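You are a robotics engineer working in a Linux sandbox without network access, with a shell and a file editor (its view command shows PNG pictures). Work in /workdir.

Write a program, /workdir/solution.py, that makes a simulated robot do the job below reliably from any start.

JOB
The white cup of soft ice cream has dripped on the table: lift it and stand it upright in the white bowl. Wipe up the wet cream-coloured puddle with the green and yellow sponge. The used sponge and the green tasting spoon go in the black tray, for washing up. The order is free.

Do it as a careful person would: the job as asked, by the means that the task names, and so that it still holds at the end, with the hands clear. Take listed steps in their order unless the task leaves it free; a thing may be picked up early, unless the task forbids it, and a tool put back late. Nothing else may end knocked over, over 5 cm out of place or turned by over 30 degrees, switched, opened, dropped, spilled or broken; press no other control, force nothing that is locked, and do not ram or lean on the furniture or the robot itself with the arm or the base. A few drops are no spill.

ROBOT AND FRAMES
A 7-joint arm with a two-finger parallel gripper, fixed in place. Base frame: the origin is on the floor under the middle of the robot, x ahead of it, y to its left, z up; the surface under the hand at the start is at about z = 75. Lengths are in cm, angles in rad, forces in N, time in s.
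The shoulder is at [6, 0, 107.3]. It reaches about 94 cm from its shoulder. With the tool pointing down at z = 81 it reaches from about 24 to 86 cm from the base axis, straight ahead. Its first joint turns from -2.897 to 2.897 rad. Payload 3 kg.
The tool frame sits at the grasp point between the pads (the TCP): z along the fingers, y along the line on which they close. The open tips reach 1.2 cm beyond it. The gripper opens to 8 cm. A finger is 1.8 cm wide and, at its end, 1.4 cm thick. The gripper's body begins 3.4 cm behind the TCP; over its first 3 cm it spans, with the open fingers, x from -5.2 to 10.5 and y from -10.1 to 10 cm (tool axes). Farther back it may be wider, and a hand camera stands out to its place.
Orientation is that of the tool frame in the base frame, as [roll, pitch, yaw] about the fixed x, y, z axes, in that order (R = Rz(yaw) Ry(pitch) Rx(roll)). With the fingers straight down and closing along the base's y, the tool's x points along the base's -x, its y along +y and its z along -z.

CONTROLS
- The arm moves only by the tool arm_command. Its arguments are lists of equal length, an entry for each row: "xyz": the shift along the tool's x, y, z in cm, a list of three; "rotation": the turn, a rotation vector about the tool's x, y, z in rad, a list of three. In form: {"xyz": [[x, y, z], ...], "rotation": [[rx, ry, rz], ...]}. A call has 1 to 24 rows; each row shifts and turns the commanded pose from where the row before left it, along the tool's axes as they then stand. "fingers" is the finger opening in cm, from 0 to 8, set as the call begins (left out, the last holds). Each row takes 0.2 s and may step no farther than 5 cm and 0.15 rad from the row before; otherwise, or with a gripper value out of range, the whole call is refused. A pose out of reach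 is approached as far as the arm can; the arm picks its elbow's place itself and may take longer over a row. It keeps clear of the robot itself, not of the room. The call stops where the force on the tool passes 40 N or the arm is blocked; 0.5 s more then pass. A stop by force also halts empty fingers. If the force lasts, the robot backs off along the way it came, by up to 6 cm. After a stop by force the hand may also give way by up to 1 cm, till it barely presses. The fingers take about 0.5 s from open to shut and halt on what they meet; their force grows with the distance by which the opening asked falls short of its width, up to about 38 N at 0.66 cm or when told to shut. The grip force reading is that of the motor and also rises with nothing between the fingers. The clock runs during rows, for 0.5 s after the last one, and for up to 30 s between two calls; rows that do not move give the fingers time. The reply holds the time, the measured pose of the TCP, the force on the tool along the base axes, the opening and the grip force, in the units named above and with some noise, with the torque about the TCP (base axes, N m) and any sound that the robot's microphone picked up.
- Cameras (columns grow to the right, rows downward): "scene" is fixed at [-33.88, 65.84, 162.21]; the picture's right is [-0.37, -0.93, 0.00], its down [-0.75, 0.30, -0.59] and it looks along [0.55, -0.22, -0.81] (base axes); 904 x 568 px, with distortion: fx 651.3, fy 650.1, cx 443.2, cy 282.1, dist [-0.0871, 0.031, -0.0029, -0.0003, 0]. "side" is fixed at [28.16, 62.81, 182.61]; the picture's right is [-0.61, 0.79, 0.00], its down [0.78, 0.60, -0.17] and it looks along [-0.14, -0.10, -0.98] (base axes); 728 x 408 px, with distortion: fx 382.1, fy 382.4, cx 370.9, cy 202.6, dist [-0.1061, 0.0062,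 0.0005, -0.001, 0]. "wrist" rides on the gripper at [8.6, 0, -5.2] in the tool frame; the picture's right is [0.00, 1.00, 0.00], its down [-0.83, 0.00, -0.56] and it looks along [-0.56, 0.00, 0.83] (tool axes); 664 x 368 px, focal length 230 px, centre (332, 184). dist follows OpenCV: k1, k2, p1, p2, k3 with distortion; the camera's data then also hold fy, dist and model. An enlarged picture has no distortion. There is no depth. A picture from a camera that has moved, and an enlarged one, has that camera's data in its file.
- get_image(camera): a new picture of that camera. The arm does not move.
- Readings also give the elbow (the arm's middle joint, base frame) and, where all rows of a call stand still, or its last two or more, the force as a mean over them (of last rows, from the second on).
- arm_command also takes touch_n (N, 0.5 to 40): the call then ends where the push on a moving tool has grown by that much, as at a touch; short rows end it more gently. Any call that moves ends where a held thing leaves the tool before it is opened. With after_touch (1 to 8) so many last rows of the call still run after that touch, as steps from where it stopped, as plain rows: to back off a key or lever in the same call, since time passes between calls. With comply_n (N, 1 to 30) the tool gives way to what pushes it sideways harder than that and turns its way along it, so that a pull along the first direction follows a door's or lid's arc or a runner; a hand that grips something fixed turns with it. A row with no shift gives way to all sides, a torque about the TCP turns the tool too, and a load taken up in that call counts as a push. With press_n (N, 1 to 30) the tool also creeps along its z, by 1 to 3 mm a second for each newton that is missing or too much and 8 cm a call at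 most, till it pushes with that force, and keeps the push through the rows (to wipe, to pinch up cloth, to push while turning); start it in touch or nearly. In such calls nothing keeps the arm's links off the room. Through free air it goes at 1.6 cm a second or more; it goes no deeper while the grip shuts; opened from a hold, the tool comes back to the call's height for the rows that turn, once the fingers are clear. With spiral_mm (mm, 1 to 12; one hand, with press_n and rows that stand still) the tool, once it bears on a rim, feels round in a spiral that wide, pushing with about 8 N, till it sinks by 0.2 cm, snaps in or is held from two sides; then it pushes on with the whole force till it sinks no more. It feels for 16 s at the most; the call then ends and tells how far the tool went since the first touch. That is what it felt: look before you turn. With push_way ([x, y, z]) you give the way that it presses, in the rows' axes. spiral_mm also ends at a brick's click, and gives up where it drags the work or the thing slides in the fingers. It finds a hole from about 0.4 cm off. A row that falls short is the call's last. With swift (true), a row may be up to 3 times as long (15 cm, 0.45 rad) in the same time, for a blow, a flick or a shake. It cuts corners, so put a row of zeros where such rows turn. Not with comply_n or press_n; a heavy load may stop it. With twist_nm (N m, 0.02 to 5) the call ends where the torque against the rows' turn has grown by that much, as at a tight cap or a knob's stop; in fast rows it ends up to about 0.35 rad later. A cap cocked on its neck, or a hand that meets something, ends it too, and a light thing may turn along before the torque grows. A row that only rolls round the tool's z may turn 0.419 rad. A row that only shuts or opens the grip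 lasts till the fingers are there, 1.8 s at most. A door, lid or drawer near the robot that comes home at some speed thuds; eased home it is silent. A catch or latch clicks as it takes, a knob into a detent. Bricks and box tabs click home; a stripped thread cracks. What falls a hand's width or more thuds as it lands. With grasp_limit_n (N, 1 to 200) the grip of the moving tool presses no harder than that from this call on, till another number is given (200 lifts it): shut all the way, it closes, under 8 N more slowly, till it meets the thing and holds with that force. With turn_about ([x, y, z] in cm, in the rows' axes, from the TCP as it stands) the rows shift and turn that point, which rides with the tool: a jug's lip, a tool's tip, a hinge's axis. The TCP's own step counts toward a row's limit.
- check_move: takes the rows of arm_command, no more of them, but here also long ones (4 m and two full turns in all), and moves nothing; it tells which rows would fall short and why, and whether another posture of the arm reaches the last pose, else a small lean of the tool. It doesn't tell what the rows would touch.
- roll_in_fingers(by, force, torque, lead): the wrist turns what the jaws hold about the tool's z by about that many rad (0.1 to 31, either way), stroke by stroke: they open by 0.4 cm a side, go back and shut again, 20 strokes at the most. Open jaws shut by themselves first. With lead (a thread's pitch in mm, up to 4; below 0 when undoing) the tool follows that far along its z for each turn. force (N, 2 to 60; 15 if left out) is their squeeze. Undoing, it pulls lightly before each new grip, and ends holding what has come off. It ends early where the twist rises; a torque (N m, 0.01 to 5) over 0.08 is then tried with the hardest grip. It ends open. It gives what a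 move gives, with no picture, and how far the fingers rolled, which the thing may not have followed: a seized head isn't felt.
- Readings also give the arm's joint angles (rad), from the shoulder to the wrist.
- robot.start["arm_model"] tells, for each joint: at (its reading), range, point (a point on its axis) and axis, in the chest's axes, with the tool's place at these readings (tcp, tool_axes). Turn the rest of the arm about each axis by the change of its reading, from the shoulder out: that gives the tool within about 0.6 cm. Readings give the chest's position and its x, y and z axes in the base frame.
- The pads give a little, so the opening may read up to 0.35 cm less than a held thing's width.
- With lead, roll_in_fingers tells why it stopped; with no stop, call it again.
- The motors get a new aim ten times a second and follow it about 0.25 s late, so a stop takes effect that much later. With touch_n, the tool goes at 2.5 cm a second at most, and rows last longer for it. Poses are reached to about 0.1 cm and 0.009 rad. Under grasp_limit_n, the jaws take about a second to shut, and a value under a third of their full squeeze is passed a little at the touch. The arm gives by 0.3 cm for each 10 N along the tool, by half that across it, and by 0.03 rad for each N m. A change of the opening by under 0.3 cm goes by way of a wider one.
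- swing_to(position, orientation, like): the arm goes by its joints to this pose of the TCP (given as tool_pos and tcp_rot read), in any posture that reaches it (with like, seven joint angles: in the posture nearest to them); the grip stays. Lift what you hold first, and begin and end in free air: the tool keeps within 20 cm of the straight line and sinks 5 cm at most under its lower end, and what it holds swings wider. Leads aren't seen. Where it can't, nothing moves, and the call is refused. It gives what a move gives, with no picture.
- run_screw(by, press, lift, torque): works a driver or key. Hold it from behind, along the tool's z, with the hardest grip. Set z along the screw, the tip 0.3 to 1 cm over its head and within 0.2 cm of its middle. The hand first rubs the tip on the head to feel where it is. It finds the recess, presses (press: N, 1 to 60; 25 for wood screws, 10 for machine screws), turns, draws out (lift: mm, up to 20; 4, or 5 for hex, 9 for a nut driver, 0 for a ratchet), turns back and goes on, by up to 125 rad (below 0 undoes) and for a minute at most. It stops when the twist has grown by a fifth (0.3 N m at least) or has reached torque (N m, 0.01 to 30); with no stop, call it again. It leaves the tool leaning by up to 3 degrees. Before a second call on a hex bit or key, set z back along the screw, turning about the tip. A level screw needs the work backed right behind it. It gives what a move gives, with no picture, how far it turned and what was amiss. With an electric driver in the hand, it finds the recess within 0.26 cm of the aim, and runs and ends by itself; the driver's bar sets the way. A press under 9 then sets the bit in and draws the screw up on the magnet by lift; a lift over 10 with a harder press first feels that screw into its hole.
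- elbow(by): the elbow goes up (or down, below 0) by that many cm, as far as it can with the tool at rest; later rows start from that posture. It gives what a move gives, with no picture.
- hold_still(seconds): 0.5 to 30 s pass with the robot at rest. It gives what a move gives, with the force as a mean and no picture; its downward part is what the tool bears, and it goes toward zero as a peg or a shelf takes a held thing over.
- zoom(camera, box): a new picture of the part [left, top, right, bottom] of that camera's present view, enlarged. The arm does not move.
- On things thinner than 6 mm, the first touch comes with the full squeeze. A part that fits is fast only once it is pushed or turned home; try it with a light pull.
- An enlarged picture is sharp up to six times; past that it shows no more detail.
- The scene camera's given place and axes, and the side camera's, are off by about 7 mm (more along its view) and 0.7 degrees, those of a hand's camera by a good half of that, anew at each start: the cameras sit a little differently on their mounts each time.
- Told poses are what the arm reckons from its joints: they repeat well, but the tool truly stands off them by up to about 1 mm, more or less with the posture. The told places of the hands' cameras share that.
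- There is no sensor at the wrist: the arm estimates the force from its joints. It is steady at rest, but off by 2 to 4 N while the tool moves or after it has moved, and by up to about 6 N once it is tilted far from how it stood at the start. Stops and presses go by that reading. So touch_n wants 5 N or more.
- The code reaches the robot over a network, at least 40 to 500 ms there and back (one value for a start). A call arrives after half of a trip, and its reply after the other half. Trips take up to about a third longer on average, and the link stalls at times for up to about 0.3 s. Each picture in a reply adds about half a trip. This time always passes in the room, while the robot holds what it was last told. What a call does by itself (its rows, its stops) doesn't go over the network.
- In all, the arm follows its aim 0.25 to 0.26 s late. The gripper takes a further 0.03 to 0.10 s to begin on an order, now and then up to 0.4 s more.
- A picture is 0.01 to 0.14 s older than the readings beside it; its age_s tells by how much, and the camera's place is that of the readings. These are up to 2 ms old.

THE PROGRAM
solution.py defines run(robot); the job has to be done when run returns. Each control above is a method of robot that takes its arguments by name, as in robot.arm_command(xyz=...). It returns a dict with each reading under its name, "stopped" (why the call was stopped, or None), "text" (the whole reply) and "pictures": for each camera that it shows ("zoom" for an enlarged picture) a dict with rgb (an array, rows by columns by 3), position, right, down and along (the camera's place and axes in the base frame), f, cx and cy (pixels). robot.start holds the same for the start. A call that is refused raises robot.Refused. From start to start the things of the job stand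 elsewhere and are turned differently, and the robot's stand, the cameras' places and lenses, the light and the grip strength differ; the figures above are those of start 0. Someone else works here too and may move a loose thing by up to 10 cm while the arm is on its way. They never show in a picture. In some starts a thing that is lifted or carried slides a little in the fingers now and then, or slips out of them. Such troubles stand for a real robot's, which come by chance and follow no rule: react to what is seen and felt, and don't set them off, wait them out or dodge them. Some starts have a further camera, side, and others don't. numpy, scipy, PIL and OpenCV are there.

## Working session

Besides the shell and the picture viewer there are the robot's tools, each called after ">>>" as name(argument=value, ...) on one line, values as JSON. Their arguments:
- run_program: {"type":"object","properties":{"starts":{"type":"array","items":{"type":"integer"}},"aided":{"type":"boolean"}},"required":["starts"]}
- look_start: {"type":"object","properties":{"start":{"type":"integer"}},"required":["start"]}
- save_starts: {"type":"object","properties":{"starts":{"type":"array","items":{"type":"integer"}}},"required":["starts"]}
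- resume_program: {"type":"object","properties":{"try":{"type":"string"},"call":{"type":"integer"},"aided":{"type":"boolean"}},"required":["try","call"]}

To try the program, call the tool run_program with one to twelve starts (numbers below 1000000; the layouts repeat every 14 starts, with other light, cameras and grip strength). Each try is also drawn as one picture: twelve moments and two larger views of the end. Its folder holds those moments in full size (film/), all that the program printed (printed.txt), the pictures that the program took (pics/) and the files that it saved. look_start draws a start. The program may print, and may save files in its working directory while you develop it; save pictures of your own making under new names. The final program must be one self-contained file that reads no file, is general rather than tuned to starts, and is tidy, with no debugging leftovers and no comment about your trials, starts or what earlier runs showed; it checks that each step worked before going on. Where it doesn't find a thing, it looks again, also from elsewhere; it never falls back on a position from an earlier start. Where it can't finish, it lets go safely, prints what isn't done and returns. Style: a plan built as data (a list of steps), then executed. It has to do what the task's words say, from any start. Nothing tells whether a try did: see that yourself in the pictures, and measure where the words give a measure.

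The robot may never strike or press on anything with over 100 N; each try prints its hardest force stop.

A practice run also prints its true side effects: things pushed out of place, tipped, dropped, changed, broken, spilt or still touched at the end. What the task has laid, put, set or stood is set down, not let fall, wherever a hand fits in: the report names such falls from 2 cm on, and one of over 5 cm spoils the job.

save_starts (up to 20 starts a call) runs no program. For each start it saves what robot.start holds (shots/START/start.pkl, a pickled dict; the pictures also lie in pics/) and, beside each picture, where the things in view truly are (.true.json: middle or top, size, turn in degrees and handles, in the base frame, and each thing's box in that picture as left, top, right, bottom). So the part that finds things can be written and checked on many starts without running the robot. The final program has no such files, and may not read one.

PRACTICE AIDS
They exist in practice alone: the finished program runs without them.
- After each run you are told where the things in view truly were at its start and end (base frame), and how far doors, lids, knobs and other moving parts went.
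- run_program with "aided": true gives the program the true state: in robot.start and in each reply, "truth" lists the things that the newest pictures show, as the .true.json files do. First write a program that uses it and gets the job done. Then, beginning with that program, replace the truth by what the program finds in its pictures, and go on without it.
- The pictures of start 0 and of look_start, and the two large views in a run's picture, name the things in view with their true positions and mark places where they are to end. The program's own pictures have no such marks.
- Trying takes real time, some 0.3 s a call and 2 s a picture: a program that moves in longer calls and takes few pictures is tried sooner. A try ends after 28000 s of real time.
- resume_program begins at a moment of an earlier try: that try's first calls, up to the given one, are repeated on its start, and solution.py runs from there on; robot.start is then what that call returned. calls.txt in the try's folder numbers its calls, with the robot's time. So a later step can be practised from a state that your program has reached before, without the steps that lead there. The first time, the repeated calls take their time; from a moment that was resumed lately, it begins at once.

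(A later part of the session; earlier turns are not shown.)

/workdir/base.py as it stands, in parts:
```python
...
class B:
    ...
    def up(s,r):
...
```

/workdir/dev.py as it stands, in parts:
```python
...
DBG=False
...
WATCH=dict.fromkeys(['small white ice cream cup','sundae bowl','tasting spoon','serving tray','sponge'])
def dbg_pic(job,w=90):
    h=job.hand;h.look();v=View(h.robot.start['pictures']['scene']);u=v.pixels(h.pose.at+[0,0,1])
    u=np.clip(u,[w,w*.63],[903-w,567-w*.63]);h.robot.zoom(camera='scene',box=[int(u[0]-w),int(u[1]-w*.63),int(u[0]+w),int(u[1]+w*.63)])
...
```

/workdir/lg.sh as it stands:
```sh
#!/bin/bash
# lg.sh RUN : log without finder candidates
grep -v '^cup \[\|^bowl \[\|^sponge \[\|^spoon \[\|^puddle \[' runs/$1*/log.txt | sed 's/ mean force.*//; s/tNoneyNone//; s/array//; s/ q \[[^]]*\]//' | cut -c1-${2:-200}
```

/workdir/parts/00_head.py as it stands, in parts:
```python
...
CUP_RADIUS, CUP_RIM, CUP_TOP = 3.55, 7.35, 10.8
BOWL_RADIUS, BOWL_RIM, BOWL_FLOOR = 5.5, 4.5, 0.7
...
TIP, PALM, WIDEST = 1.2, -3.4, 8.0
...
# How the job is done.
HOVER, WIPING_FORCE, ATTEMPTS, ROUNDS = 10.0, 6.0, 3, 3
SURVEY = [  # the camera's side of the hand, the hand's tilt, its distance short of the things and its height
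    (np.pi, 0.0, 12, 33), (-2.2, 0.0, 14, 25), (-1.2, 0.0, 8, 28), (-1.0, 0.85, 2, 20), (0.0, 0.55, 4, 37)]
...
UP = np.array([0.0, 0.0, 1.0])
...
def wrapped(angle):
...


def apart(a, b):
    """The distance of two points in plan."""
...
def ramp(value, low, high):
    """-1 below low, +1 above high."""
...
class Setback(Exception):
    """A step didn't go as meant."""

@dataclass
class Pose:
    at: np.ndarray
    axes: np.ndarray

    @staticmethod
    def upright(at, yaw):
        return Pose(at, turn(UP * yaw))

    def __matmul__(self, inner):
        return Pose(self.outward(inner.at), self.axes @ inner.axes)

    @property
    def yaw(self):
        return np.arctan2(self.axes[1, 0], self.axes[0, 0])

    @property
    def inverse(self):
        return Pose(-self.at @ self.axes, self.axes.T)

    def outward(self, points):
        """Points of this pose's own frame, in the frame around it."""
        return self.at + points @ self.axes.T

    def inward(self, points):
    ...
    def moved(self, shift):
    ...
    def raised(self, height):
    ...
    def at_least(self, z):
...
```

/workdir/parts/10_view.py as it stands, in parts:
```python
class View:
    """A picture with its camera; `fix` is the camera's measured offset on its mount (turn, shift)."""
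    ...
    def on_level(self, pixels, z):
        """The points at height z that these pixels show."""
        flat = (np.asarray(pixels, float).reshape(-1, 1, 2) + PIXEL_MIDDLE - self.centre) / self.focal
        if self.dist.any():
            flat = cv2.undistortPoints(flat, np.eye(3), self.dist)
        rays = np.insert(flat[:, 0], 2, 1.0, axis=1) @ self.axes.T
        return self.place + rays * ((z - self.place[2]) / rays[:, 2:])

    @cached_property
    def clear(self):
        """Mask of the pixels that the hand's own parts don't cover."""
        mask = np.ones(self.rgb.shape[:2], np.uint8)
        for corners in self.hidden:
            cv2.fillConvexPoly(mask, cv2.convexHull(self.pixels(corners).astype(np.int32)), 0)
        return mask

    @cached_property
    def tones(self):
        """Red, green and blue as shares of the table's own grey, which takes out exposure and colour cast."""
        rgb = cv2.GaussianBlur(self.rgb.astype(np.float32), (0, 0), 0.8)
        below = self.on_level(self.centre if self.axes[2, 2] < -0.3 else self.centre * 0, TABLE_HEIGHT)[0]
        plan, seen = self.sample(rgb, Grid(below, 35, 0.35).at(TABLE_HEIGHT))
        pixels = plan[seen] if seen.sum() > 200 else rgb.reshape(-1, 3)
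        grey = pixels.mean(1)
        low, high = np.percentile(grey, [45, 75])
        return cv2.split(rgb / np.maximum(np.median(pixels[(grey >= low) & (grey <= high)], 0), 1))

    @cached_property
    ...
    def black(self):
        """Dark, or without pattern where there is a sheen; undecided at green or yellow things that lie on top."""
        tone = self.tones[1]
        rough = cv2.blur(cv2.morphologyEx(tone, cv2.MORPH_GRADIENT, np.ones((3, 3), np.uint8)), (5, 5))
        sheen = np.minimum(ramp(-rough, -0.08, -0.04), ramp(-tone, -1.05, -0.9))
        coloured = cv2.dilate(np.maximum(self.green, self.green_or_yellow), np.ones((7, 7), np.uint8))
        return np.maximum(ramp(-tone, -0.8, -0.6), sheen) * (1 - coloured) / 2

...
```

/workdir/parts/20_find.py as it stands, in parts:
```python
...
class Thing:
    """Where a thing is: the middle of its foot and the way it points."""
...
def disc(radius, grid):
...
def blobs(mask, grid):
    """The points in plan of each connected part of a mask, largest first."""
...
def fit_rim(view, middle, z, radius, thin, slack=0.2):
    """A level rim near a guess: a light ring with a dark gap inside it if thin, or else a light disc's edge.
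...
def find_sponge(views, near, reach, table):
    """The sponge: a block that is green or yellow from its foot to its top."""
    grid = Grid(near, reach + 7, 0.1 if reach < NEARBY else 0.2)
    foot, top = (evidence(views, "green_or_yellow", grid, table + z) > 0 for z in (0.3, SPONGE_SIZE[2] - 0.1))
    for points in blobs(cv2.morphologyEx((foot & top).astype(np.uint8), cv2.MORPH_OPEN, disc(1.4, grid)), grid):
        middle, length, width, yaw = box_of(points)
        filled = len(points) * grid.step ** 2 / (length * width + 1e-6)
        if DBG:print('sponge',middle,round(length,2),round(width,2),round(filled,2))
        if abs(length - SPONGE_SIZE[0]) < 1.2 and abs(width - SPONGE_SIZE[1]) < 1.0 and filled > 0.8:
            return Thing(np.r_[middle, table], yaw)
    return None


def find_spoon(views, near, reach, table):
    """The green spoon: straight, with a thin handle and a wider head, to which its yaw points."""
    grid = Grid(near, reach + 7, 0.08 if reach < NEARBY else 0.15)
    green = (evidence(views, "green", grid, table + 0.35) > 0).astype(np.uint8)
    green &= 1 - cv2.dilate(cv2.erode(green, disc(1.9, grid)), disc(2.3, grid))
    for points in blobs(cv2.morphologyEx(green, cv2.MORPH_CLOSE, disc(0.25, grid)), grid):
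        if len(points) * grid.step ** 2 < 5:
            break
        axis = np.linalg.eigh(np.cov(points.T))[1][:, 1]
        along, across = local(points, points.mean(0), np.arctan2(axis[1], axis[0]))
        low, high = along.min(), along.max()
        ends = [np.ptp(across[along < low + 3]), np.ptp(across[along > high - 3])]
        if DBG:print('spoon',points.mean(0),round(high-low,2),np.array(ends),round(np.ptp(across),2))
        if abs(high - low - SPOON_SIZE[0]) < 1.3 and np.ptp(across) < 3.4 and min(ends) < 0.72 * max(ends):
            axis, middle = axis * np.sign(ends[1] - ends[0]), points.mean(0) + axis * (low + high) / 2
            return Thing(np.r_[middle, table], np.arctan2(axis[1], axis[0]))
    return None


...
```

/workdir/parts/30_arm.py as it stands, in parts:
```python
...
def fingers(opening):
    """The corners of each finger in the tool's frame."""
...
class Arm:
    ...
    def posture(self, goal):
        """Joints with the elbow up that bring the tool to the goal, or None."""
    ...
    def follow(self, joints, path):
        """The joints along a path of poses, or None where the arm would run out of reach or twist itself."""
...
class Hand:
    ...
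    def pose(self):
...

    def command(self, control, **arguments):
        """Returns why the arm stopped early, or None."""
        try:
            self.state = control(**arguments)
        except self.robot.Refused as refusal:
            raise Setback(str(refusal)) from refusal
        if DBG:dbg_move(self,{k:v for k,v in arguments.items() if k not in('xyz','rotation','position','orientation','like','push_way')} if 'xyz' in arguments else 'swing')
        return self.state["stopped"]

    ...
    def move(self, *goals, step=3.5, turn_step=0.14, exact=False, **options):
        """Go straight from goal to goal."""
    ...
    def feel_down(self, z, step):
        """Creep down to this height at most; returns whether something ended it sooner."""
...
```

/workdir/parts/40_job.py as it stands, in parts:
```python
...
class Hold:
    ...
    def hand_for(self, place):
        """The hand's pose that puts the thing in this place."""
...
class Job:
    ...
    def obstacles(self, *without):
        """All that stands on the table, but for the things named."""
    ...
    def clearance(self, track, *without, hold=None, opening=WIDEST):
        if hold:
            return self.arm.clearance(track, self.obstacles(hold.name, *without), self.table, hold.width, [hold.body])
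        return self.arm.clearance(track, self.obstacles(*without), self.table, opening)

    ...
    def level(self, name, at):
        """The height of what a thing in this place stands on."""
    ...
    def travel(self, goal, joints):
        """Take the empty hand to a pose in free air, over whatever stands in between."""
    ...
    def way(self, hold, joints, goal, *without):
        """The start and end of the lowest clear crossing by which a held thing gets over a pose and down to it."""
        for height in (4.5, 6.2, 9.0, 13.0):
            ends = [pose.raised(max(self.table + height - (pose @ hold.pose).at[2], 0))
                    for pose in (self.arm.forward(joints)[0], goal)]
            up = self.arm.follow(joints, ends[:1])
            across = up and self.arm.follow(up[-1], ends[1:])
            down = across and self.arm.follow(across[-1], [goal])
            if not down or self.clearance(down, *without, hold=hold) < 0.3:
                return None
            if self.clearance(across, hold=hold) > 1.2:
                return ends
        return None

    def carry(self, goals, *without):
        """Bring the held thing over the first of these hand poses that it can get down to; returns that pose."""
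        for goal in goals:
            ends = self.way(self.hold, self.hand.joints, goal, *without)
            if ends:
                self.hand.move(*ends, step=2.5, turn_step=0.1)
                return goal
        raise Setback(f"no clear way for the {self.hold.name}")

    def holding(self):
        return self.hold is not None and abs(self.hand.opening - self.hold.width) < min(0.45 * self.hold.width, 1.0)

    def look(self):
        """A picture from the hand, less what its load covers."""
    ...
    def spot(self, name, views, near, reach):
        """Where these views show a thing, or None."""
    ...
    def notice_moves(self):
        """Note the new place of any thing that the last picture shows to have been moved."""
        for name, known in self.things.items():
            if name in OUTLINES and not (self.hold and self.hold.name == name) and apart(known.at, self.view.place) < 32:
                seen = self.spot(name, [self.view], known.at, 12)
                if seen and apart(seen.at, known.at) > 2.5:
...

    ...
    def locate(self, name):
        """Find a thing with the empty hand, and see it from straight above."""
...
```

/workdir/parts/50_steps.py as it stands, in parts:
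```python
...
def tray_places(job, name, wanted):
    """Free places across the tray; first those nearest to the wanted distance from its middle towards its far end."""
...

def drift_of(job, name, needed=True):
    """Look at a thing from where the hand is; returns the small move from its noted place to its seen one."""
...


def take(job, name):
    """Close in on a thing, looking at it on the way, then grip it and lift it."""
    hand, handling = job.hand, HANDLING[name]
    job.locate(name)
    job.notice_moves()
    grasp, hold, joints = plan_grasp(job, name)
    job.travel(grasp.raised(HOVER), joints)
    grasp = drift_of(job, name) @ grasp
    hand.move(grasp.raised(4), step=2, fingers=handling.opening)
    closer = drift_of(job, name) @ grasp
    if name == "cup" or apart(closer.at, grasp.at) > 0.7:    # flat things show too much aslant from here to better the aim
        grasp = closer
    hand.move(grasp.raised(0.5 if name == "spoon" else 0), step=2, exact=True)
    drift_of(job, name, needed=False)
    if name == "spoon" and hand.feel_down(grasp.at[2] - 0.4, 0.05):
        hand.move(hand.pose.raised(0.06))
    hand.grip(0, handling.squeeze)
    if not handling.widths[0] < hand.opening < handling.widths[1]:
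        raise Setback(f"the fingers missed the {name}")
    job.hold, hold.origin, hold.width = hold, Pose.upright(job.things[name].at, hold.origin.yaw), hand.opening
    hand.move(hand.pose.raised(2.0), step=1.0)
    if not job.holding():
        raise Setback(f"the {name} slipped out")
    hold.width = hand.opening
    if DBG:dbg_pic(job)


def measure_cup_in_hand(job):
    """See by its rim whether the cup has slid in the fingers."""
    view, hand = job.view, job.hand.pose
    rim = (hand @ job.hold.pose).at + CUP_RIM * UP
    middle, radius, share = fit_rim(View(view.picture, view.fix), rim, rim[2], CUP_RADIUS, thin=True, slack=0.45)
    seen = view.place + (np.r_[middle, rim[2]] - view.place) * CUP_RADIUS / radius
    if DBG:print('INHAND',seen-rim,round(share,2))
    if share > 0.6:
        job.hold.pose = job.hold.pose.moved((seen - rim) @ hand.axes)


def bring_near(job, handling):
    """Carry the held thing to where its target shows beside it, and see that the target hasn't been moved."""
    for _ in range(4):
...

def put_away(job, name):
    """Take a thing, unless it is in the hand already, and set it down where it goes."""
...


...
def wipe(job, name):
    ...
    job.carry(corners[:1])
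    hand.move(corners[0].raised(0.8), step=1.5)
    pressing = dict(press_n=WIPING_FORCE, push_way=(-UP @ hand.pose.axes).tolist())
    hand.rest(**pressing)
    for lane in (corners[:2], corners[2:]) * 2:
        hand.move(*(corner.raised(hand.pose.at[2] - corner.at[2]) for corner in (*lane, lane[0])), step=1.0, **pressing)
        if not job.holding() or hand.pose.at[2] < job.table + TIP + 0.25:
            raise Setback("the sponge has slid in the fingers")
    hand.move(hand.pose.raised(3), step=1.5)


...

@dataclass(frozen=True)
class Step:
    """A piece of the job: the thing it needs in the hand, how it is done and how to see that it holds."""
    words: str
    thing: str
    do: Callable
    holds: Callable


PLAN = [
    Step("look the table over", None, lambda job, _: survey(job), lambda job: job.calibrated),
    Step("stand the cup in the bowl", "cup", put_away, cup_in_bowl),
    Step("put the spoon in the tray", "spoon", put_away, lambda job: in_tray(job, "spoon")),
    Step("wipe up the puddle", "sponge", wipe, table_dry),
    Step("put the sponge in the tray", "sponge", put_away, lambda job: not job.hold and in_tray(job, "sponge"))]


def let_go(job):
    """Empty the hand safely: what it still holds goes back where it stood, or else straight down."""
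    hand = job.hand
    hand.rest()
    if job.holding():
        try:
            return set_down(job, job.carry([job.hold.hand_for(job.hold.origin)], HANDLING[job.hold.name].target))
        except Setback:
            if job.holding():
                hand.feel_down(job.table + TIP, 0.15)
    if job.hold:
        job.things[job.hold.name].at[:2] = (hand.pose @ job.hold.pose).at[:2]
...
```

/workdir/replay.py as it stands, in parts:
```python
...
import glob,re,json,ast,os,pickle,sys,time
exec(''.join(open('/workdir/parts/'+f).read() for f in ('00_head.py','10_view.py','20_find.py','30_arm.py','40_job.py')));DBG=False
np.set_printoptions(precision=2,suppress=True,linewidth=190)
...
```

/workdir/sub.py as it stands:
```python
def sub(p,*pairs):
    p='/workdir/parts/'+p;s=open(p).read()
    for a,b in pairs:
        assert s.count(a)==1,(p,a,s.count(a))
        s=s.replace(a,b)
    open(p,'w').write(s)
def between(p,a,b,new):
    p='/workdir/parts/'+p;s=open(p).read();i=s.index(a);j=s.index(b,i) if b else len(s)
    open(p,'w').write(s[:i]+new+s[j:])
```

View /workdir/v/a.png

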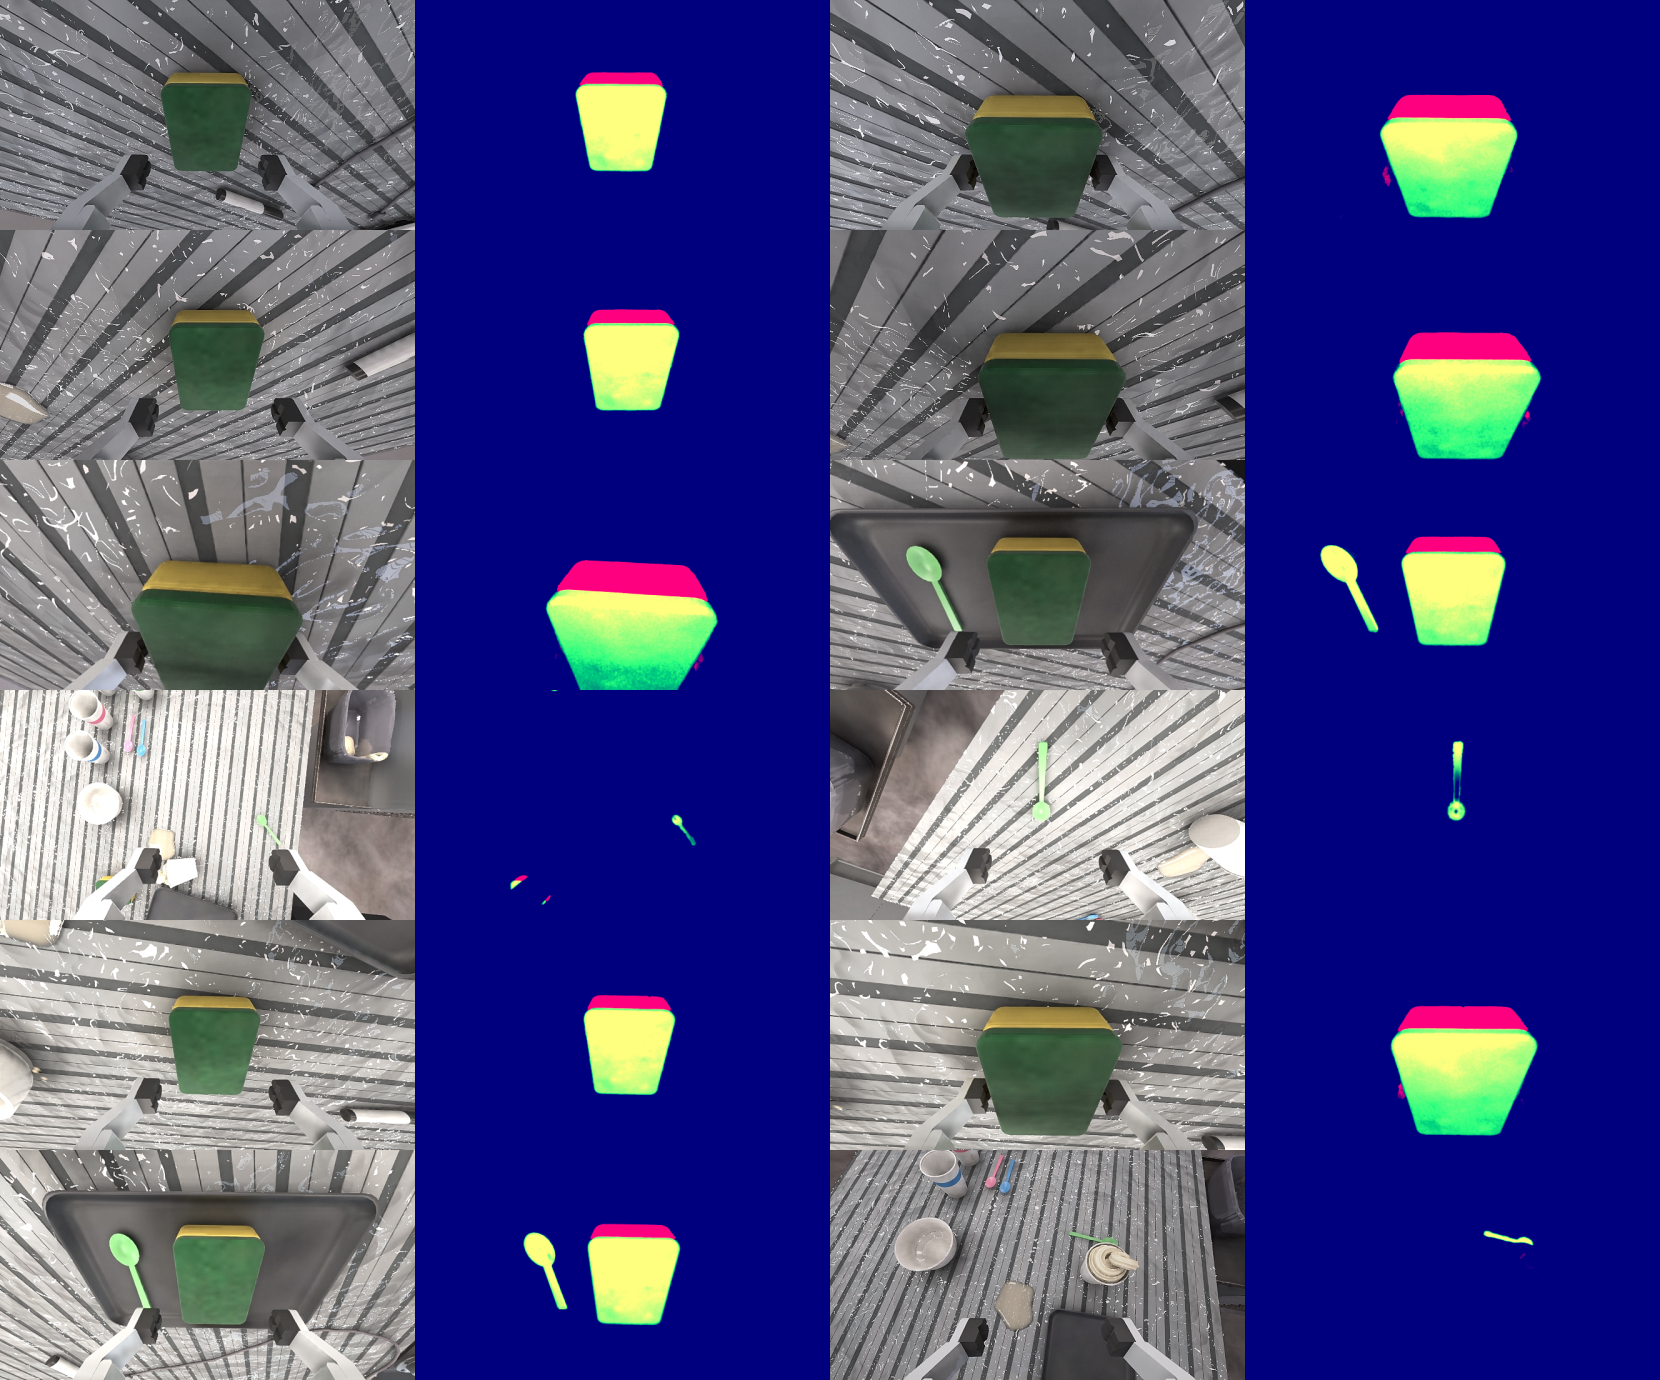

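```bash
cd /workdir; cat > ed.py <<'E'
from sub import *
between('10_view.py','''    @cached_property
    def green(self):''','''    @cached_property
    def white(self)''','''    @cached_property
    def green(self):
        red, green, blue = self.tones
        washed_out = np.clip(self.rgb[..., 1] / 25 - 9, 0, 1)
        return ramp((1 + 1.5 * washed_out) * (green - np.maximum(red, blue)) / (green + 0.1), 0.04, 0.16)

    @cached_property
    def green_or_yellow(self):
        red, green, blue = self.tones
        return np.maximum(self.green, ramp((green - blue) / (green + 0.1), 0.14, 0.26))

''')
sub('10_view.py',('cv2.dilate(np.maximum(self.green, self.green_or_yellow),','cv2.dilate(self.green_or_yellow,'))
sub('20_find.py',('''table + z) > 0 for z in (0.3, SPONGE_SIZE[2] - 0.1))
    for points in blobs(cv2.morphologyEx((foot & top).astype(np.uint8), cv2.MORPH_OPEN, disc(1.4, grid)), grid):''','''table + z) for z in (0.3, SPONGE_SIZE[2] - 0.1))
    solid = (top > 0) & (foot >= 0)
    for points in blobs(cv2.morphologyEx(solid.astype(np.uint8), cv2.MORPH_OPEN, disc(1.4, grid)), grid):'''),
('cv2.MORPH_CLOSE, disc(0.25, grid)','cv2.MORPH_CLOSE, disc(0.4, grid)'))
E
python3 ed.py; python3 t_any.py sponge 009_start0 009_start1 009_start8 009_start2 008_start0 | cut -c1-220; cp v/a.png v/b.png;  python3 t_any.py spoon 009_start0 009_start1 009_start8 009_start2 008_start0 | cut -c1-220; for r in 008_start0 009_start0 009_start1 009_start2 009_start8; do echo $r; grep swing runs/$r/log.txt | grep '[a-z]\[' | cut -c1-8,85-250 | head -5; done
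```

```text
009_start8 18 None 0.63 h 28 d 16  [21.3 79.3] ['[21.36 77.94] 10.26 5.67 0.7'] None
008_start0 231 None 0.96 h 30 d 17  [10.6 33.5] ['[11.09 33.63] 8.77 6.64 0.93'] [0.49 0.13]
97 96 [0.2  0.35 0.5 ]
009_start0 157 sponge 0.73 h 16 d 12 cupin [ 9.7 42. ] ['[11.4  42.19] 9.28 [1.27 1.78] 1.78'] None
009_start1 7 None 0.8 h 30 d 20  [47.  50.2] ['[47.13 51.85] 8.24 [1.38 1.25] 1.4'] None
009_start1 12 None 1.0 h 30 d 18  [47.  50.2] ['[47.34 50.03] 10.96 [1.69 1.44] 1.85'] None
009_start8 25 None 0.71 h 20 d 18  [44.8 47.5] ['[45.91 44.87] 7.7 [2.72 0.97] 2.72'] None
009_start8 27 None 0.63 h 16 d 18  [44.8 47.5] ['[44.51 47.83] 7.1 [1.55 1.13] 1.55'] None
009_start8 30 cup 0.82 h 18 d 18  [44.8 47.5] ['[45.37 46.01] 9.98 [2.68 1.14] 2.68'] [ 0.15 -0.66]
009_start8 155 sponge 0.65 h 15 d 12 cupin [25.8 42.1] ['[27.02 39.71] 6.86 [2.79 1.1 ] 2.79'] None
009_start8 157 sponge 0.69 h 15 d 13 cupin [25.8 42.1] ['[26.91 39.92] 7.6 [2.8  1.16] 2.8'] None
009_start8 159 sponge 0.92 h 23 d 13 cupin [25.8 42.1] ['[26.7  40.24] 7.99 [2.86 1.22] 2.86'] None
009_start8 186 None 1.0 h 11 d 13 cupin [25.8 42.1] ['[26.53 40.88] 9.42 [2.86 1.3 ] 2.86'] None
009_start2 64 None 0.98 h 42 d 20  [42.4 33.3] ['[43.45 34.54] 9.61 [2.84 1.12] 2.84'] [0.26 0.5 ]
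009_start2 240 None 0.9 h 29 d 17  [14.1 61.2] ['[13.15 61.52] 10.02 [2.5  1.38] 2.5'] [-0.71  0.28]
009_start2 344 None 1.0 h 13 d 13  [14.1 61.2] ['[15.83 61.02] 8.38 [2.78 1.16] 2.78'] None
009_start2 346 None 0.69 h 9 d 13  [14.1 61.2] ['[16.62 60.93] 6.7 [2.81 1.13] 2.81'] None
114 103 [0.18 0.32 0.77]
008_start0
101.0 [22.1] o 8.0 0.1 swing  cup[27.2, 37.5, 80.4]t0y-135.0
009_start0
009_start1
009_start2
009_start8
```

```bash
cd /workdir; ./lg.sh 008_start0 | grep -n -B12 -A3 '^101.0'; echo; ./lg.sh 009_start0 | sed -n 20,62p; ./lg.sh 009_start1 | sed -n 22,62p
```

```text
67- 82.5 [28.16, 47.24, 82.51] F [0.2, 0.5, -2.3] o 6.65 9.6 {'touch_n': 5}  cup[28.4, 47.3, 81.4]t0y-133.0
68- 87.2 [28.06, 47.24, 81.54] F [-0.9, 0.2, -0.2] o 6.65 9.3 {'touch_n': 5}  cup[28.3, 47.3, 80.4]t0y-133.0 stopped in row 20: the force on the tool changed by as much as was asked; the commanded pose n
69- 90.2 [28.06, 47.24, 81.54] F [-0.5, 0.3, -1.0] o 8.0 0.0 {'fingers': 8.0, 'grasp_limit_n': 200} 
70- 92.2 [26.62, 46.85, 90.81] F [0.1, -0.1, -1.9] o 8.0 0.1  
71- 95.1 [27.46, 78.21, 94.78] F [0.5, 0.3, -0.7] o 8.0 0.1 swing 
72-FOUND bowl 1 (([31.14, 80.05, 74.98]), 0, 5.55) err +0.04 +0.05
73- 98.6 [24.38, 45.93, 94.85] F [0.3, 1.2, -0.4] o 8.0 0.0 swing 
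74-FOUND cup 1 (([28.4 , 47.37, 74.98]), 60, 3.55) err +0.10 +0.07
75-FOUND cup 1 (([28.41, 47.39, 74.98]), 60, 3.54) err +0.11 +0.09
76-FOUND spoon 1 (([46.18, 52.44, 74.98]), 112, 0.0) err +0.18 +0.14
77-tray [10.96 35.08] 0.4 0.5 0.45
78-FOUND tray 1 (([10.96, 35.08, 74.98]), 91, 0.0) err +1.26 +1.28
79:101.0 [28.11, 47.29, 91.57] F [-1.0, 0.2, -2.1] o 8.0 0.1 swing  cup[27.2, 37.5, 80.4]t0y-135.0
80-FOUND cup 1 None 
81-SETBACK the cup isn't where it was
82-104.0 [28.13, 47.29, 91.58] F [-1.5, 0.7, -2.2] o 8.0 0.1  

FOUND tray 5 (([10.76, 35.28, 75.  ]), 95, 0.0) err +1.06 +1.48
FOUND puddle 5 (([29.84, 64.34, 75.  ]), 0, 4.31) 
===== stand the cup in the bowl False
 24.6 [27.53, 78.26, 94.84] F [0.9, 1.1, -1.2] o 8.0 0.0 swing 
FOUND bowl 1 (([31.1 , 80.09, 75.  ]), 0, 5.55) err -0.00 +0.09
 28.1 [24.59, 45.95, 94.87] F [-0.9, 0.2, -1.0] o 8.0 0.1 swing 
FOUND cup 1 (([28.48, 47.32, 75.  ]), 60, 3.55) err +0.08 +0.02
FOUND cup 1 (([28.46, 47.36, 75.  ]), 60, 3.54) err +0.06 +0.06
FOUND spoon 1 (([46.17, 52.38, 75.  ]), 112, 0.0) err +0.17 +0.08
tray [10.96 34.88] 0.39 0.49 0.45
FOUND tray 1 (([10.96, 34.88, 75.  ]), 91, 0.0) err +1.26 +1.08
 30.4 [28.24, 47.27, 91.59] F [-0.5, -0.4, -0.2] o 8.0 0.1 swing 
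FOUND cup 1 (([28.41, 47.37, 75.  ]), 60, 3.56) err +0.01 +0.07
 32.3 [28.13, 47.26, 85.56] F [0.3, 0.3, 0.2] o 8.0 0.0 {'fingers': 8.0} 
FOUND cup 1 (([28.47, 47.36, 75.  ]), 60, 3.57) err +0.07 +0.06
 34.0 [28.17, 47.24, 81.57] F [0.5, 1.5, -1.2] o 8.0 0.0  
FOUND cup 1 (([28.47, 47.37, 75.  ]), 60, 3.54) err +0.07 +0.07
 37.1 [28.18, 47.27, 81.62] F [0.3, 1.5, -1.9] o 6.65 10.9 {'fingers': 0, 'grasp_limit_n': 12} 
 38.3 [28.21, 47.29, 83.6] F [-0.6, 1.1, -3.2] o 6.65 10.6   cup[28.4, 47.3, 82.4]t0y-133.0
 42.6 [22.45, 74.51, 87.86] F [-0.5, 0.7, -2.9] o 6.65 10.9   cup[22.6, 74.6, 86.7]t1y-115.0
FOUND bowl 1 (([31.14, 80.1 , 75.  ]), 0, 5.53) err +0.04 +0.10
INHAND [ 0.09  0.11 -0.17] 0.84
 44.9 [30.79, 79.86, 88.1] F [-1.0, 0.9, -1.9] o 6.65 10.7   cup[31.0, 80.0, 86.9]t0y-115.0
 45.9 [30.78, 79.85, 86.87] F [-1.1, -0.2, -1.9] o 6.65 11.0   cup[31.0, 80.0, 85.7]t0y-115.0
 49.4 [30.8, 79.92, 83.24] F [-0.1, 0.8, -2.1] o 6.65 10.8 {'touch_n': 5}  cup[31.0, 80.0, 82.0]t0y-115.0
 54.2 [30.78, 79.88, 82.3] F [-0.7, 0.4, -0.3] o 6.65 10.2 {'touch_n': 5}  cup[31.0, 80.0, 81.1]t0y-115.0 stopped in row 20: the force on the tool changed by as much as was asked; the commanded pose n
 56.9 [30.78, 79.88, 82.3] F [-1.2, 0.3, -0.8] o 8.0 0.1 {'fingers': 8.0, 'grasp_limit_n': 200} 
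 58.7 [29.46, 79.07, 91.5] F [-0.5, 1.9, -1.4] o 8.0 0.0  
 60.6 [27.38, 78.23, 94.81] F [0.8, 0.5, -0.6] o 8.0 0.1 swing 
FOUND cup 1 (([31.  , 80.12, 75.7 ]), 75, 3.52) err +0.00 +0.12
FOUND bowl 1 None 
 62.1 [27.38, 78.35, 94.89] F [-1.0, -0.2, -1.3] o 8.0 0.0  
FOUND bowl 1 None 
FOUND bowl 1 None 
FOUND bowl 1 None 
 66.2 [21.22, 56.03, 107.89] F [-0.8, 1.3, -0.9] o 8.0 0.1 swing 
FOUND bowl 1 None 
 68.9 [26.85, 73.16, 107.81] F [0.6, -0.2, -0.7] o 8.0 0.1 swing 
FOUND bowl 1 None 
 71.6 [4.71, 60.64, 107.89] F [-1.1, 0.0, -0.9] o 8.0 0.0 swing 
FOUND bowl 1 None 
 74.3 [15.61, 38.94, 107.83] F [-0.3, 1.2, 0.1] o 8.0 0.0 swing 
FOUND bowl 1 None 
===== stand the cup in the bowl False
 22.5 [33.92, 81.1, 94.85] F [0.7, -1.0, -0.5] o 8.0 0.0 swing 
FOUND bowl 1 (([37.97, 82.85, 74.99]), 0, 5.5) err +0.17 -0.15
 25.9 [35.49, 48.72, 94.83] F [0.1, 0.8, 0.1] o 8.0 0.0 swing 
FOUND cup 1 (([39.6 , 49.45, 74.99]), 265, 3.53) err +0.10 -0.15
FOUND cup 1 (([39.59, 49.46, 74.99]), 265, 3.53) err +0.09 -0.14
FOUND spoon 1 (([47.1 , 50.  , 74.99]), -95, 0.0) err +0.10 -0.20
tray [24.14 52.18] 0.48 0.67 0.48
FOUND tray 1 None 
 27.9 [39.3, 49.43, 91.6] F [0.7, 0.3, -1.0] o 8.0 0.0 swing 
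FOUND cup 1 (([39.61, 49.45, 74.99]), 260, 3.52) err +0.11 -0.15
 29.9 [39.36, 49.54, 85.65] F [0.4, -1.3, -1.2] o 8.0 0.0 {'fingers': 8.0} 
FOUND cup 1 (([39.63, 49.5 , 74.99]), 260, 3.52) err +0.13 -0.10
 31.4 [39.33, 49.52, 81.59] F [0.7, 0.0, 0.6] o 8.0 0.1  
FOUND cup 1 (([39.7 , 49.45, 74.99]), 225, 3.46) err +0.20 -0.15
 34.4 [39.35, 49.5, 81.58] F [0.5, -0.3, 0.2] o 6.67 9.6 {'fingers': 0, 'grasp_limit_n': 12}  cup[39.5, 49.5, 80.4]t0y73.0
 35.4 [39.33, 49.46, 83.56] F [2.0, -0.2, -3.5] o 6.67 9.2   cup[39.5, 49.5, 82.4]t0y73.0
 39.6 [28.89, 77.85, 87.71] F [1.6, -1.5, -1.4] o 6.67 9.7   cup[29.0, 77.9, 86.6]t0y106.0
FOUND bowl 1 (([38.  , 82.92, 74.99]), 0, 5.47) err +0.20 -0.08
INHAND [-0.02 -0.08 -0.37] 0.85
 41.7 [37.75, 82.75, 88.12] F [0.5, -1.1, -2.5] o 6.67 9.4   cup[37.8, 82.9, 87.0]t0y106.0
 42.6 [37.72, 82.86, 87.24] F [-0.2, -2.1, -2.4] o 6.67 9.1   cup[37.8, 83.0, 86.1]t0y106.0
 45.8 [37.8, 82.87, 83.47] F [1.2, -0.8, -1.5] o 6.67 9.8 {'touch_n': 5}  cup[37.9, 83.0, 82.3]t0y106.0
 51.1 [37.79, 82.91, 82.23] F [0.6, -2.2, 1.5] o 6.67 9.8 {'touch_n': 5}  cup[37.8, 83.0, 81.1]t0y106.0
SETBACK the cup didn't come to bear where it should
 53.0 [37.8, 82.93, 82.23] F [1.1, -1.6, 1.4] o 6.67 9.9   cup[37.8, 83.1, 81.1]t0y106.0
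 57.1 [39.47, 49.39, 87.93] F [1.9, 1.5, -1.5] o 6.67 9.7   cup[39.6, 49.4, 86.8]t0y73.0
 57.9 [39.45, 49.57, 86.47] F [1.8, 1.0, -2.3] o 6.67 9.4   cup[39.6, 49.6, 85.3]t0y73.0
 61.2 [39.41, 49.59, 82.76] F [2.3, -0.7, -1.3] o 6.67 9.6 {'touch_n': 5}  cup[39.5, 49.6, 81.6]t0y73.0
 66.5 [39.39, 49.52, 81.59] F [0.1, -0.6, -0.9] o 6.67 9.3 {'touch_n': 5}  cup[39.5, 49.5, 80.4]t0y73.0 stopped in row 23: the force on the tool changed by as much as was asked; the commanded pose now
 68.6 [39.4, 49.52, 81.59] F [0.5, -0.6, -1.2] o 8.0 0.0 {'fingers': 8.0, 'grasp_limit_n': 200} 
 70.5 [37.83, 49.68, 90.85] F [2.2, -0.4, -1.3] o 8.0 0.1  
 73.4 [34.12, 81.22, 94.82] F [1.7, -2.1, -0.9] o 8.0 0.0 swing 
FOUND bowl 1 (([37.98, 82.85, 74.99]), 0, 5.5) err +0.18 -0.15
 76.8 [35.49, 48.71, 94.88] F [0.8, -0.9, -1.3] o 8.0 0.0 swing 
FOUND cup 1 (([39.57, 49.39, 74.99]), 265, 3.53) err +0.07 -0.11
FOUND cup 1 (([39.6 , 49.38, 74.99]), 265, 3.54) err +0.10 -0.12
FOUND spoon 1 (([47.11, 50.  , 74.99]), -95, 0.0) err +0.11 -0.20
tray [24.14 52.18] 0.48 0.68 0.48
FOUND tray 1 None 
 78.9 [39.3, 49.39, 91.61] F [-0.6, -0.9, -1.3] o 8.0 0.2 swing 
```

```bash
cd /workdir; cat > ed.py <<'E'
from sub import *
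sub('00_head.py',('HOVER, WIPING_FORCE, ATTEMPTS, ROUNDS = 10.0, 6.0, 3, 3','''HOVER, WIPING_FORCE, ATTEMPTS, ROUNDS = 10.0, 6.0, 3, 3
CARRYING_HEIGHTS = (4.7, 6.2, 9.0, 13.0)'''))
sub('30_arm.py',('''    def command(self, control''','''    @property
    def squeeze(self):
        return self.state["finger_force"]

    def command(self, control'''))
sub('40_job.py',
('''@dataclass
class Hold:
    """A thing in the hand: its pose in the tool's frame, where it stood and the fingers' opening on it."""
    name: str
    pose: Pose
    origin: Pose
    width: float = WIDEST
''','''@dataclass(frozen=True)
class Grip:
    """The fingers' opening before the grip, the one asked for in it, its force, and the readings that show a hold."""
    opening: float
    shut: float
    force: float
    widths: tuple


GRIPS = {"cup": Grip(WIDEST, 6.1, 12, (6.25, 7.3)),    # never shut far enough to pinch the ice cream
         "spoon": Grip(3.0, 0.0, 20, (0.3, 1.9)), "sponge": Grip(WIDEST, 0.0, 15, (1.0, 5.7))}


@dataclass
class Hold:
    """A thing in the hand: its pose in the tool's frame, and where it stood."""
    name: str
    pose: Pose
    origin: Pose
'''),
('''            return self.arm.clearance(track, self.obstacles(hold.name, *without), self.table, hold.width, [hold.body])''',
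'''            opening = GRIPS[hold.name].widths[1]
            return self.arm.clearance(track, self.obstacles(hold.name, *without), self.table, opening, [hold.body])'''),
('for height in (4.5, 6.2, 9.0, 13.0):','for height in CARRYING_HEIGHTS:'),
('''                self.hand.move(*ends, step=2.5, turn_step=0.1)
''','''                for end in ends:
                    self.lug(end)
'''),
('''    def holding(self):
        return self.hold is not None and abs(self.hand.opening - self.hold.width) < min(0.45 * self.hold.width, 1.0)
''','''    def lug(self, *goals, step=1.5, **options):
        """Move with a load, and see that it is still there."""
        self.hand.move(*goals, step=step, turn_step=0.1, **options)
        if not self.holding():
            raise Setback(f"the {self.hold.name} slipped out")

    def holding(self):
        least, most = GRIPS[self.hold.name].widths if self.hold else (0, 0)
        return least < self.hand.opening < most and self.hand.squeeze > 3
'''),
('apart(known.at, self.view.place) < 32','apart(known.at, self.view.place) < 27'))
between('50_steps.py','@dataclass\nclass Handling','def drift_of','''@dataclass(frozen=True)
class Handling:
    """How a thing is taken and where it goes."""
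    grasps: Callable
    target: str
    places: Callable


HANDLING = {"cup": Handling(cup_grasps, "bowl", bowl_places),
            "spoon": Handling(spoon_grasps, "tray", lambda job: tray_places(job, "spoon", 7.5)),
            "sponge": Handling(sponge_grasps, "tray", lambda job: tray_places(job, "sponge", -1.0))}


def plan_grasp(job, name):
    """The best grasp from which the arm can also take the thing where it goes: pose, hold and the posture above it."""
    handling = HANDLING[name]
    for grasp, hold in handling.grasps(job, job.things[name]):
        joints = job.arm.posture(grasp)
        above = joints is not None and job.arm.follow(joints, [grasp.raised(HOVER)])
        resting_on = [handling.target] if name != "cup" and hold.origin.at[2] > job.table else []
        if not above or job.clearance([joints], name, *resting_on, opening=GRIPS[name].opening) < 0.3:
            continue
        if any(job.way(hold, joints, hold.hand_for(place), handling.target) for place in islice(handling.places(job), 8)):
            return grasp, hold, above[-1]
    raise Setback(f"no grasp of the {name} will do")


''')
between('50_steps.py','def take(','def put_away','''def take(job, name):
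    """Close in on a thing, looking at it on the way, then grip it and lift it."""
    hand, grip = job.hand, GRIPS[name]
    job.locate(name)
    job.notice_moves()
    grasp, hold, joints = plan_grasp(job, name)
    job.travel(grasp.raised(HOVER), joints)
    grasp = drift_of(job, name) @ grasp
    hand.move(grasp.raised(4), step=2, fingers=grip.opening)
    closer = drift_of(job, name) @ grasp
    if name == "cup" or apart(closer.at, grasp.at) > 0.7:    # flat things show too much aslant from here to better the aim
        grasp = closer
    hand.move(grasp.raised(0.5 if name == "spoon" else 0), step=2, exact=True)
    drift_of(job, name, needed=False)
    if name == "spoon" and hand.feel_down(grasp.at[2] - 0.4, 0.05):
        hand.move(hand.pose.raised(0.06))
    hand.grip(grip.shut, grip.force)
    job.hold, hold.origin = hold, Pose.upright(job.things[name].at, hold.origin.yaw)
    if not job.holding():
        raise Setback(f"the fingers missed the {name}")
    job.lug(hand.pose.raised(CARRYING_HEIGHTS[0]), step=0.6)
    if DBG:dbg_pic(job)


def measure_cup_in_hand(job):
    """See by its rim, from straight above, whether the cup has slid in the fingers."""
    hand = job.hand.pose
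    rim = (hand @ job.hold.pose).at + CUP_RIM * UP
    middle, _, share = fit_rim(View(job.view.picture, job.view.fix), rim, rim[2], CUP_RADIUS, thin=True, slack=0.45)
    if DBG:print('INHAND',middle-rim[:2],round(_,2),round(share,2))
    if share > 0.6:
        job.hold.pose = job.hold.pose.moved(np.r_[middle - rim[:2], 0] @ hand.axes)


def bring_near(job, handling):
    """Carry the held thing to where its target shows beside it, and see that the target hasn't been moved."""
    for _ in range(4):
        known = job.things[handling.target]
        goals = [job.hold.hand_for(place) for place in handling.places(job)]
        if handling.target == "bowl":
            short, height, slack = 11, CARRYING_HEIGHTS[0] - BOWL_FLOOR, 0.8
        else:
            short, height, slack = 0, 7.5, 1.3
        job.carry(goal.moved(height * UP + short * np.cross(goal.axes[:, 1], UP)) for goal in goals)
        seen = job.spot(handling.target, [job.look()], known.at, 14)
        if not seen:
            job.lug(job.hand.pose.raised(8))
            seen = job.spot(handling.target, [job.look()], known.at, 18)
        if not seen:
            raise Setback(f"the {handling.target} isn't where it was")
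        if apart(seen.at, known.at) < slack and abs(wrapped(2 * (seen.yaw - known.yaw))) < 0.3:
            return
        job.things[handling.target] = seen
    raise Setback(f"the {handling.target} doesn't stay put")


def release(job):
    """Open the fingers and draw them back and up."""
    hand, opening = job.hand, GRIPS[job.hold.name].opening if job.hold else WIDEST
    job.hold = None
    hand.grip(opening)
    back = hand.pose.moved(-2 * hand.pose.axes[:, 2])
    hand.move(back, back.raised(HOVER - 2).at_least(job.table + CUP_TOP + 3), step=2)


def set_down(job, goal):
    """Lower the held thing to this pose of the hand until it bears, and let go of it."""
    hand, name = job.hand, job.hold.name
    job.lug(goal.raised(min(hand.pose.at[2] - goal.at[2], 4.5)))
    met = hand.feel_down(goal.at[2] + 0.8, 0.3) or hand.feel_down(goal.at[2] - 1.3, 0.09)
    if not job.holding():
        raise Setback(f"the {name} slipped out")
    if not met or hand.pose.at[2] > goal.at[2] + 1.8:
        raise Setback(f"the {name} didn't come to bear where it should")
    place = hand.pose @ job.hold.pose
    job.things[name] = Thing(np.r_[place.at[:2], job.level(name, place.at)], place.yaw)
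    release(job)


''')
sub('50_steps.py',('''    hand.move(corners[0].raised(0.8), step=1.5)
''','''    job.lug(corners[0].raised(0.8))
'''),
('''        hand.move(*(corner.raised(hand.pose.at[2] - corner.at[2]) for corner in (*lane, lane[0])), step=1.0, **pressing)
        if not job.holding() or hand.pose.at[2] < job.table + TIP + 0.25:''','''        job.lug(*(corner.raised(hand.pose.at[2] - corner.at[2]) for corner in (*lane, lane[0])), step=1.0, **pressing)
        if hand.pose.at[2] < job.table + TIP + 0.25:'''),
('''    hand.move(hand.pose.raised(3), step=1.5)
''','''    job.lug(hand.pose.raised(3))
'''))
E
python3 ed.py; sed -i 's/^def dbg_pic(job,w=90):/def dbg_pic(job,w=90,wrist=False):/; s/h=job.hand;h.look();v=/h=job.hand;wrist and h.look();v=/' dev.py; ./build.sh; grep -n "width" parts/40_job.py parts/50_steps.py | head -20
```

```text
parts/40_job.py:16:    widths: tuple
parts/40_job.py:56:            opening = GRIPS[hold.name].widths[1]
parts/40_job.py:128:        least, most = GRIPS[self.hold.name].widths if self.hold else (0, 0)
parts/50_steps.py:28:    """Grasps from above across the sponge's width, leaning outward only as far as the reach demands."""
```

>>> run_program(starts=[1,2,3], aided=true)

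```text
start 1: the program ran to its end; ended at 209 s after 115 calls; force stops 0; side effects: none; picture: runs/011_start1/film.png
truly, at the start (base frame, cm): small white ice cream cup middle [39.5, 49.6, 80.4], turned 73.0 degrees; sundae bowl middle [37.8, 83.0, 77.3], turned 26.0 degrees; tasting spoon middle [47.0, 50.2, 75.2], turned -95.0 degrees; serving tray middle [18.7, 48.8, 75.8], turned -88.0 degrees; sponge middle [4.4, 74.7, 76.6]; grey data lead middle [-19.5, 47.1, 75.2]
truly, at the end (base frame, cm): small white ice cream cup middle [37.7, 83.0, 81.1], turned 116.0 degrees; sundae bowl middle [37.8, 83.0, 77.3], turned 26.0 degrees; tasting spoon middle [26.4, 48.9, 75.6], turned -88.0 degrees; serving tray middle [18.7, 48.8, 75.8], turned -88.0 degrees; sponge middle [17.9, 48.6, 77.0]; grey data lead middle [-19.5, 47.1, 75.2]
The job is done.

start 2: the program ran to its end; ended at 671 s after 441 calls; force stops 0; side effects: sponge was laid on the spill, not wiped over it; picture: runs/011_start2/film.png
truly, at the start (base frame, cm): small white ice cream cup middle [30.3, 45.5, 80.4], turned 89.0 degrees; sundae bowl middle [45.2, 80.6, 77.3], turned 133.0 degrees; tasting spoon middle [42.4, 33.3, 75.2], turned 43.0 degrees; serving tray middle [13.2, 53.5, 75.8], turned -12.0 degrees; sponge middle [21.3, 75.1, 76.6]; reset key middle [59.2, -7.7, 114.8], slid to -0.0 (shut 0.0, open 0.2); firm key middle [61.5, -7.7, 114.8], slid to -0.0 (shut 0.0, open 0.2); upper right head knob middle [69.3, -3.9, 103.8], turned to 0.0 degrees (shut 0.0, open 180.0); vanilla lever middle [74.5, 1.5, 111.0], turned to -0.0 degrees (shut 0.0, open 40.0); lower right head knob middle [69.3, -3.9, 94.7], turned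 to 0.0 degrees (shut 0.0, open 180.0); twist lever middle [80.7, 1.5, 111.0], turned to -0.0 degrees (shut 0.0, open 40.0); chocolate lever middle [87.0, 1.5, 111.0], turned to -0.0 degrees (shut 0.0, open 40.0)
truly, at the end (base frame, cm): small white ice cream cup middle [45.0, 80.9, 81.1], turned 115.0 degrees; sundae bowl middle [45.2, 80.6, 77.3], turned 133.0 degrees; tasting spoon middle [14.4, 61.1, 75.6], turned -12.0 degrees; serving tray middle [13.3, 53.7, 75.8], turned -12.0 degrees; sponge middle [12.7, 53.7, 77.0]; grey data lead middle [-14.5, 47.1, 75.2]; data lead plug middle [-11.4, 77.2, 75.3], turned 105.0 degrees; marker pen middle [-7.0, 85.0, 75.9], turned -175.0 degrees
truly, parts that move: reset key slides from 0 (shut) to 2 (open) mm: -0 at the start, -0 to -0 on the way, -0 at the end; firm key slides from 0 (shut) to 2 (open) mm: -0 at the start, -0 to -0 on the way, -0 at the end; upper right head knob turns from 0 (shut) to 180 (open) degrees: 0 at the start, 0 to 0 on the way, 0 at the end; vanilla lever turns from 0 (shut) to 40 (open) degrees: -0 at the start, -0 to -0 on the way, -0 at the end; lower right head knob turns from 0 (shut) to 180 (open) degrees: 0 at the start, 0 to 0 on the way, 0 at the end; twist lever turns from 0 (shut) to 40 (open) degrees: -0 at the start, -0 to -0 on the way, -0 at the end; chocolate lever turns from 0 (shut) to 40 (open) degrees: -0 at the start, -0 to -0 on the way, -0 at the end
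Setback in 'stand the cup in the bowl': stopped in row 8: the held thing left the tool; the commanded pose is now the measured one
Setback in 'stand the cup in the bowl': stopped in row 8: the held thing left the tool; the commanded pose is now the measured one
Setback in 'wipe up the puddle': no room to wipe
Setback in 'wipe up the puddle': no room to wipe
Setback in 'wipe up the puddle': no room to wipe
Setback in 'stand the cup in the bowl': the bowl is nowhere to be seen
Setback in 'stand the cup in the bowl': the bowl is nowhere to be seen
Setback in 'stand the cup in the bowl': the bowl is nowhere to be seen
Setback in 'wipe up the puddle': no room to wipe
Setback in 'wipe up the puddle': no room to wipe
Setback in 'wipe up the puddle': no room to wipe
Setback in 'stand the cup in the bowl': the bowl is nowhere to be seen
Setback in 'stand the cup in the bowl': the bowl is nowhere to be seen
Setback in 'stand the cup in the bowl': the bowl is nowhere to be seen
Setback in 'wipe up the puddle': no room to wipe
Setback in 'wipe up the puddle': no room to wipe
Setback in 'wipe up the puddle': no room to wipe
Not done: stand the cup in the bowl; wipe up the puddle

start 3: the program ran to its end; ended at 296 s after 144 calls; force stops 0; side effects: none; picture: runs/011_start3/film.png
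truly, at the start (base frame, cm): small white ice cream cup middle [48.1, 44.9, 80.4], turned 6.0 degrees; sundae bowl middle [48.1, 60.6, 77.3], turned 170.0 degrees; tasting spoon middle [26.2, 37.7, 75.2], turned -52.0 degrees; serving tray middle [6.8, 41.4, 75.8], turned 170.0 degrees; sponge middle [16.7, 80.2, 76.6]; upper right head knob middle [64.3, -3.9, 103.8], turned to 0.0 degrees (shut 0.0, open 180.0); vanilla lever middle [69.5, 1.5, 111.0], turned to -0.0 degrees (shut 0.0, open 40.0); lower right head knob middle [64.3, -3.9, 94.7], turned to 0.0 degrees (shut 0.0, open 180.0); twist lever middle [75.7, 1.5, 111.0], turned to -0.0 degrees (shut 0.0, open 40.0); chocolate lever middle [82.0, 1.5, 111.0], turned to -0.0 degrees (shut 0.0, open 40.0)
truly, at the end (base frame, cm): small white ice cream cup middle [48.2, 60.7, 81.1], turned 104.0 degrees; sundae bowl middle [48.1, 60.6, 77.3], turned 170.0 degrees; tasting spoon middle [8.2, 48.6, 75.6], turned -10.0 degrees; serving tray middle [6.8, 41.4, 75.8], turned 170.0 degrees; sponge middle [6.7, 40.2, 77.0]; grey data lead middle [-19.5, 47.1, 75.2]
truly, parts that move: upper right head knob turns from 0 (shut) to 180 (open) degrees: 0 at the start, 0 to 0 on the way, 0 at the end; vanilla lever turns from 0 (shut) to 40 (open) degrees: -0 at the start, -0 to -0 on the way, -0 at the end; lower right head knob turns from 0 (shut) to 180 (open) degrees: 0 at the start, 0 to 0 on the way, 0 at the end; twist lever turns from 0 (shut) to 40 (open) degrees: -0 at the start, -0 to -0 on the way, -0 at the end; chocolate lever turns from 0 (shut) to 40 (open) degrees: -0 at the start, -0 to -0 on the way, -0 at the end
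Setback in 'put the sponge in the tray': the tray isn't where it was
The job is done.
```

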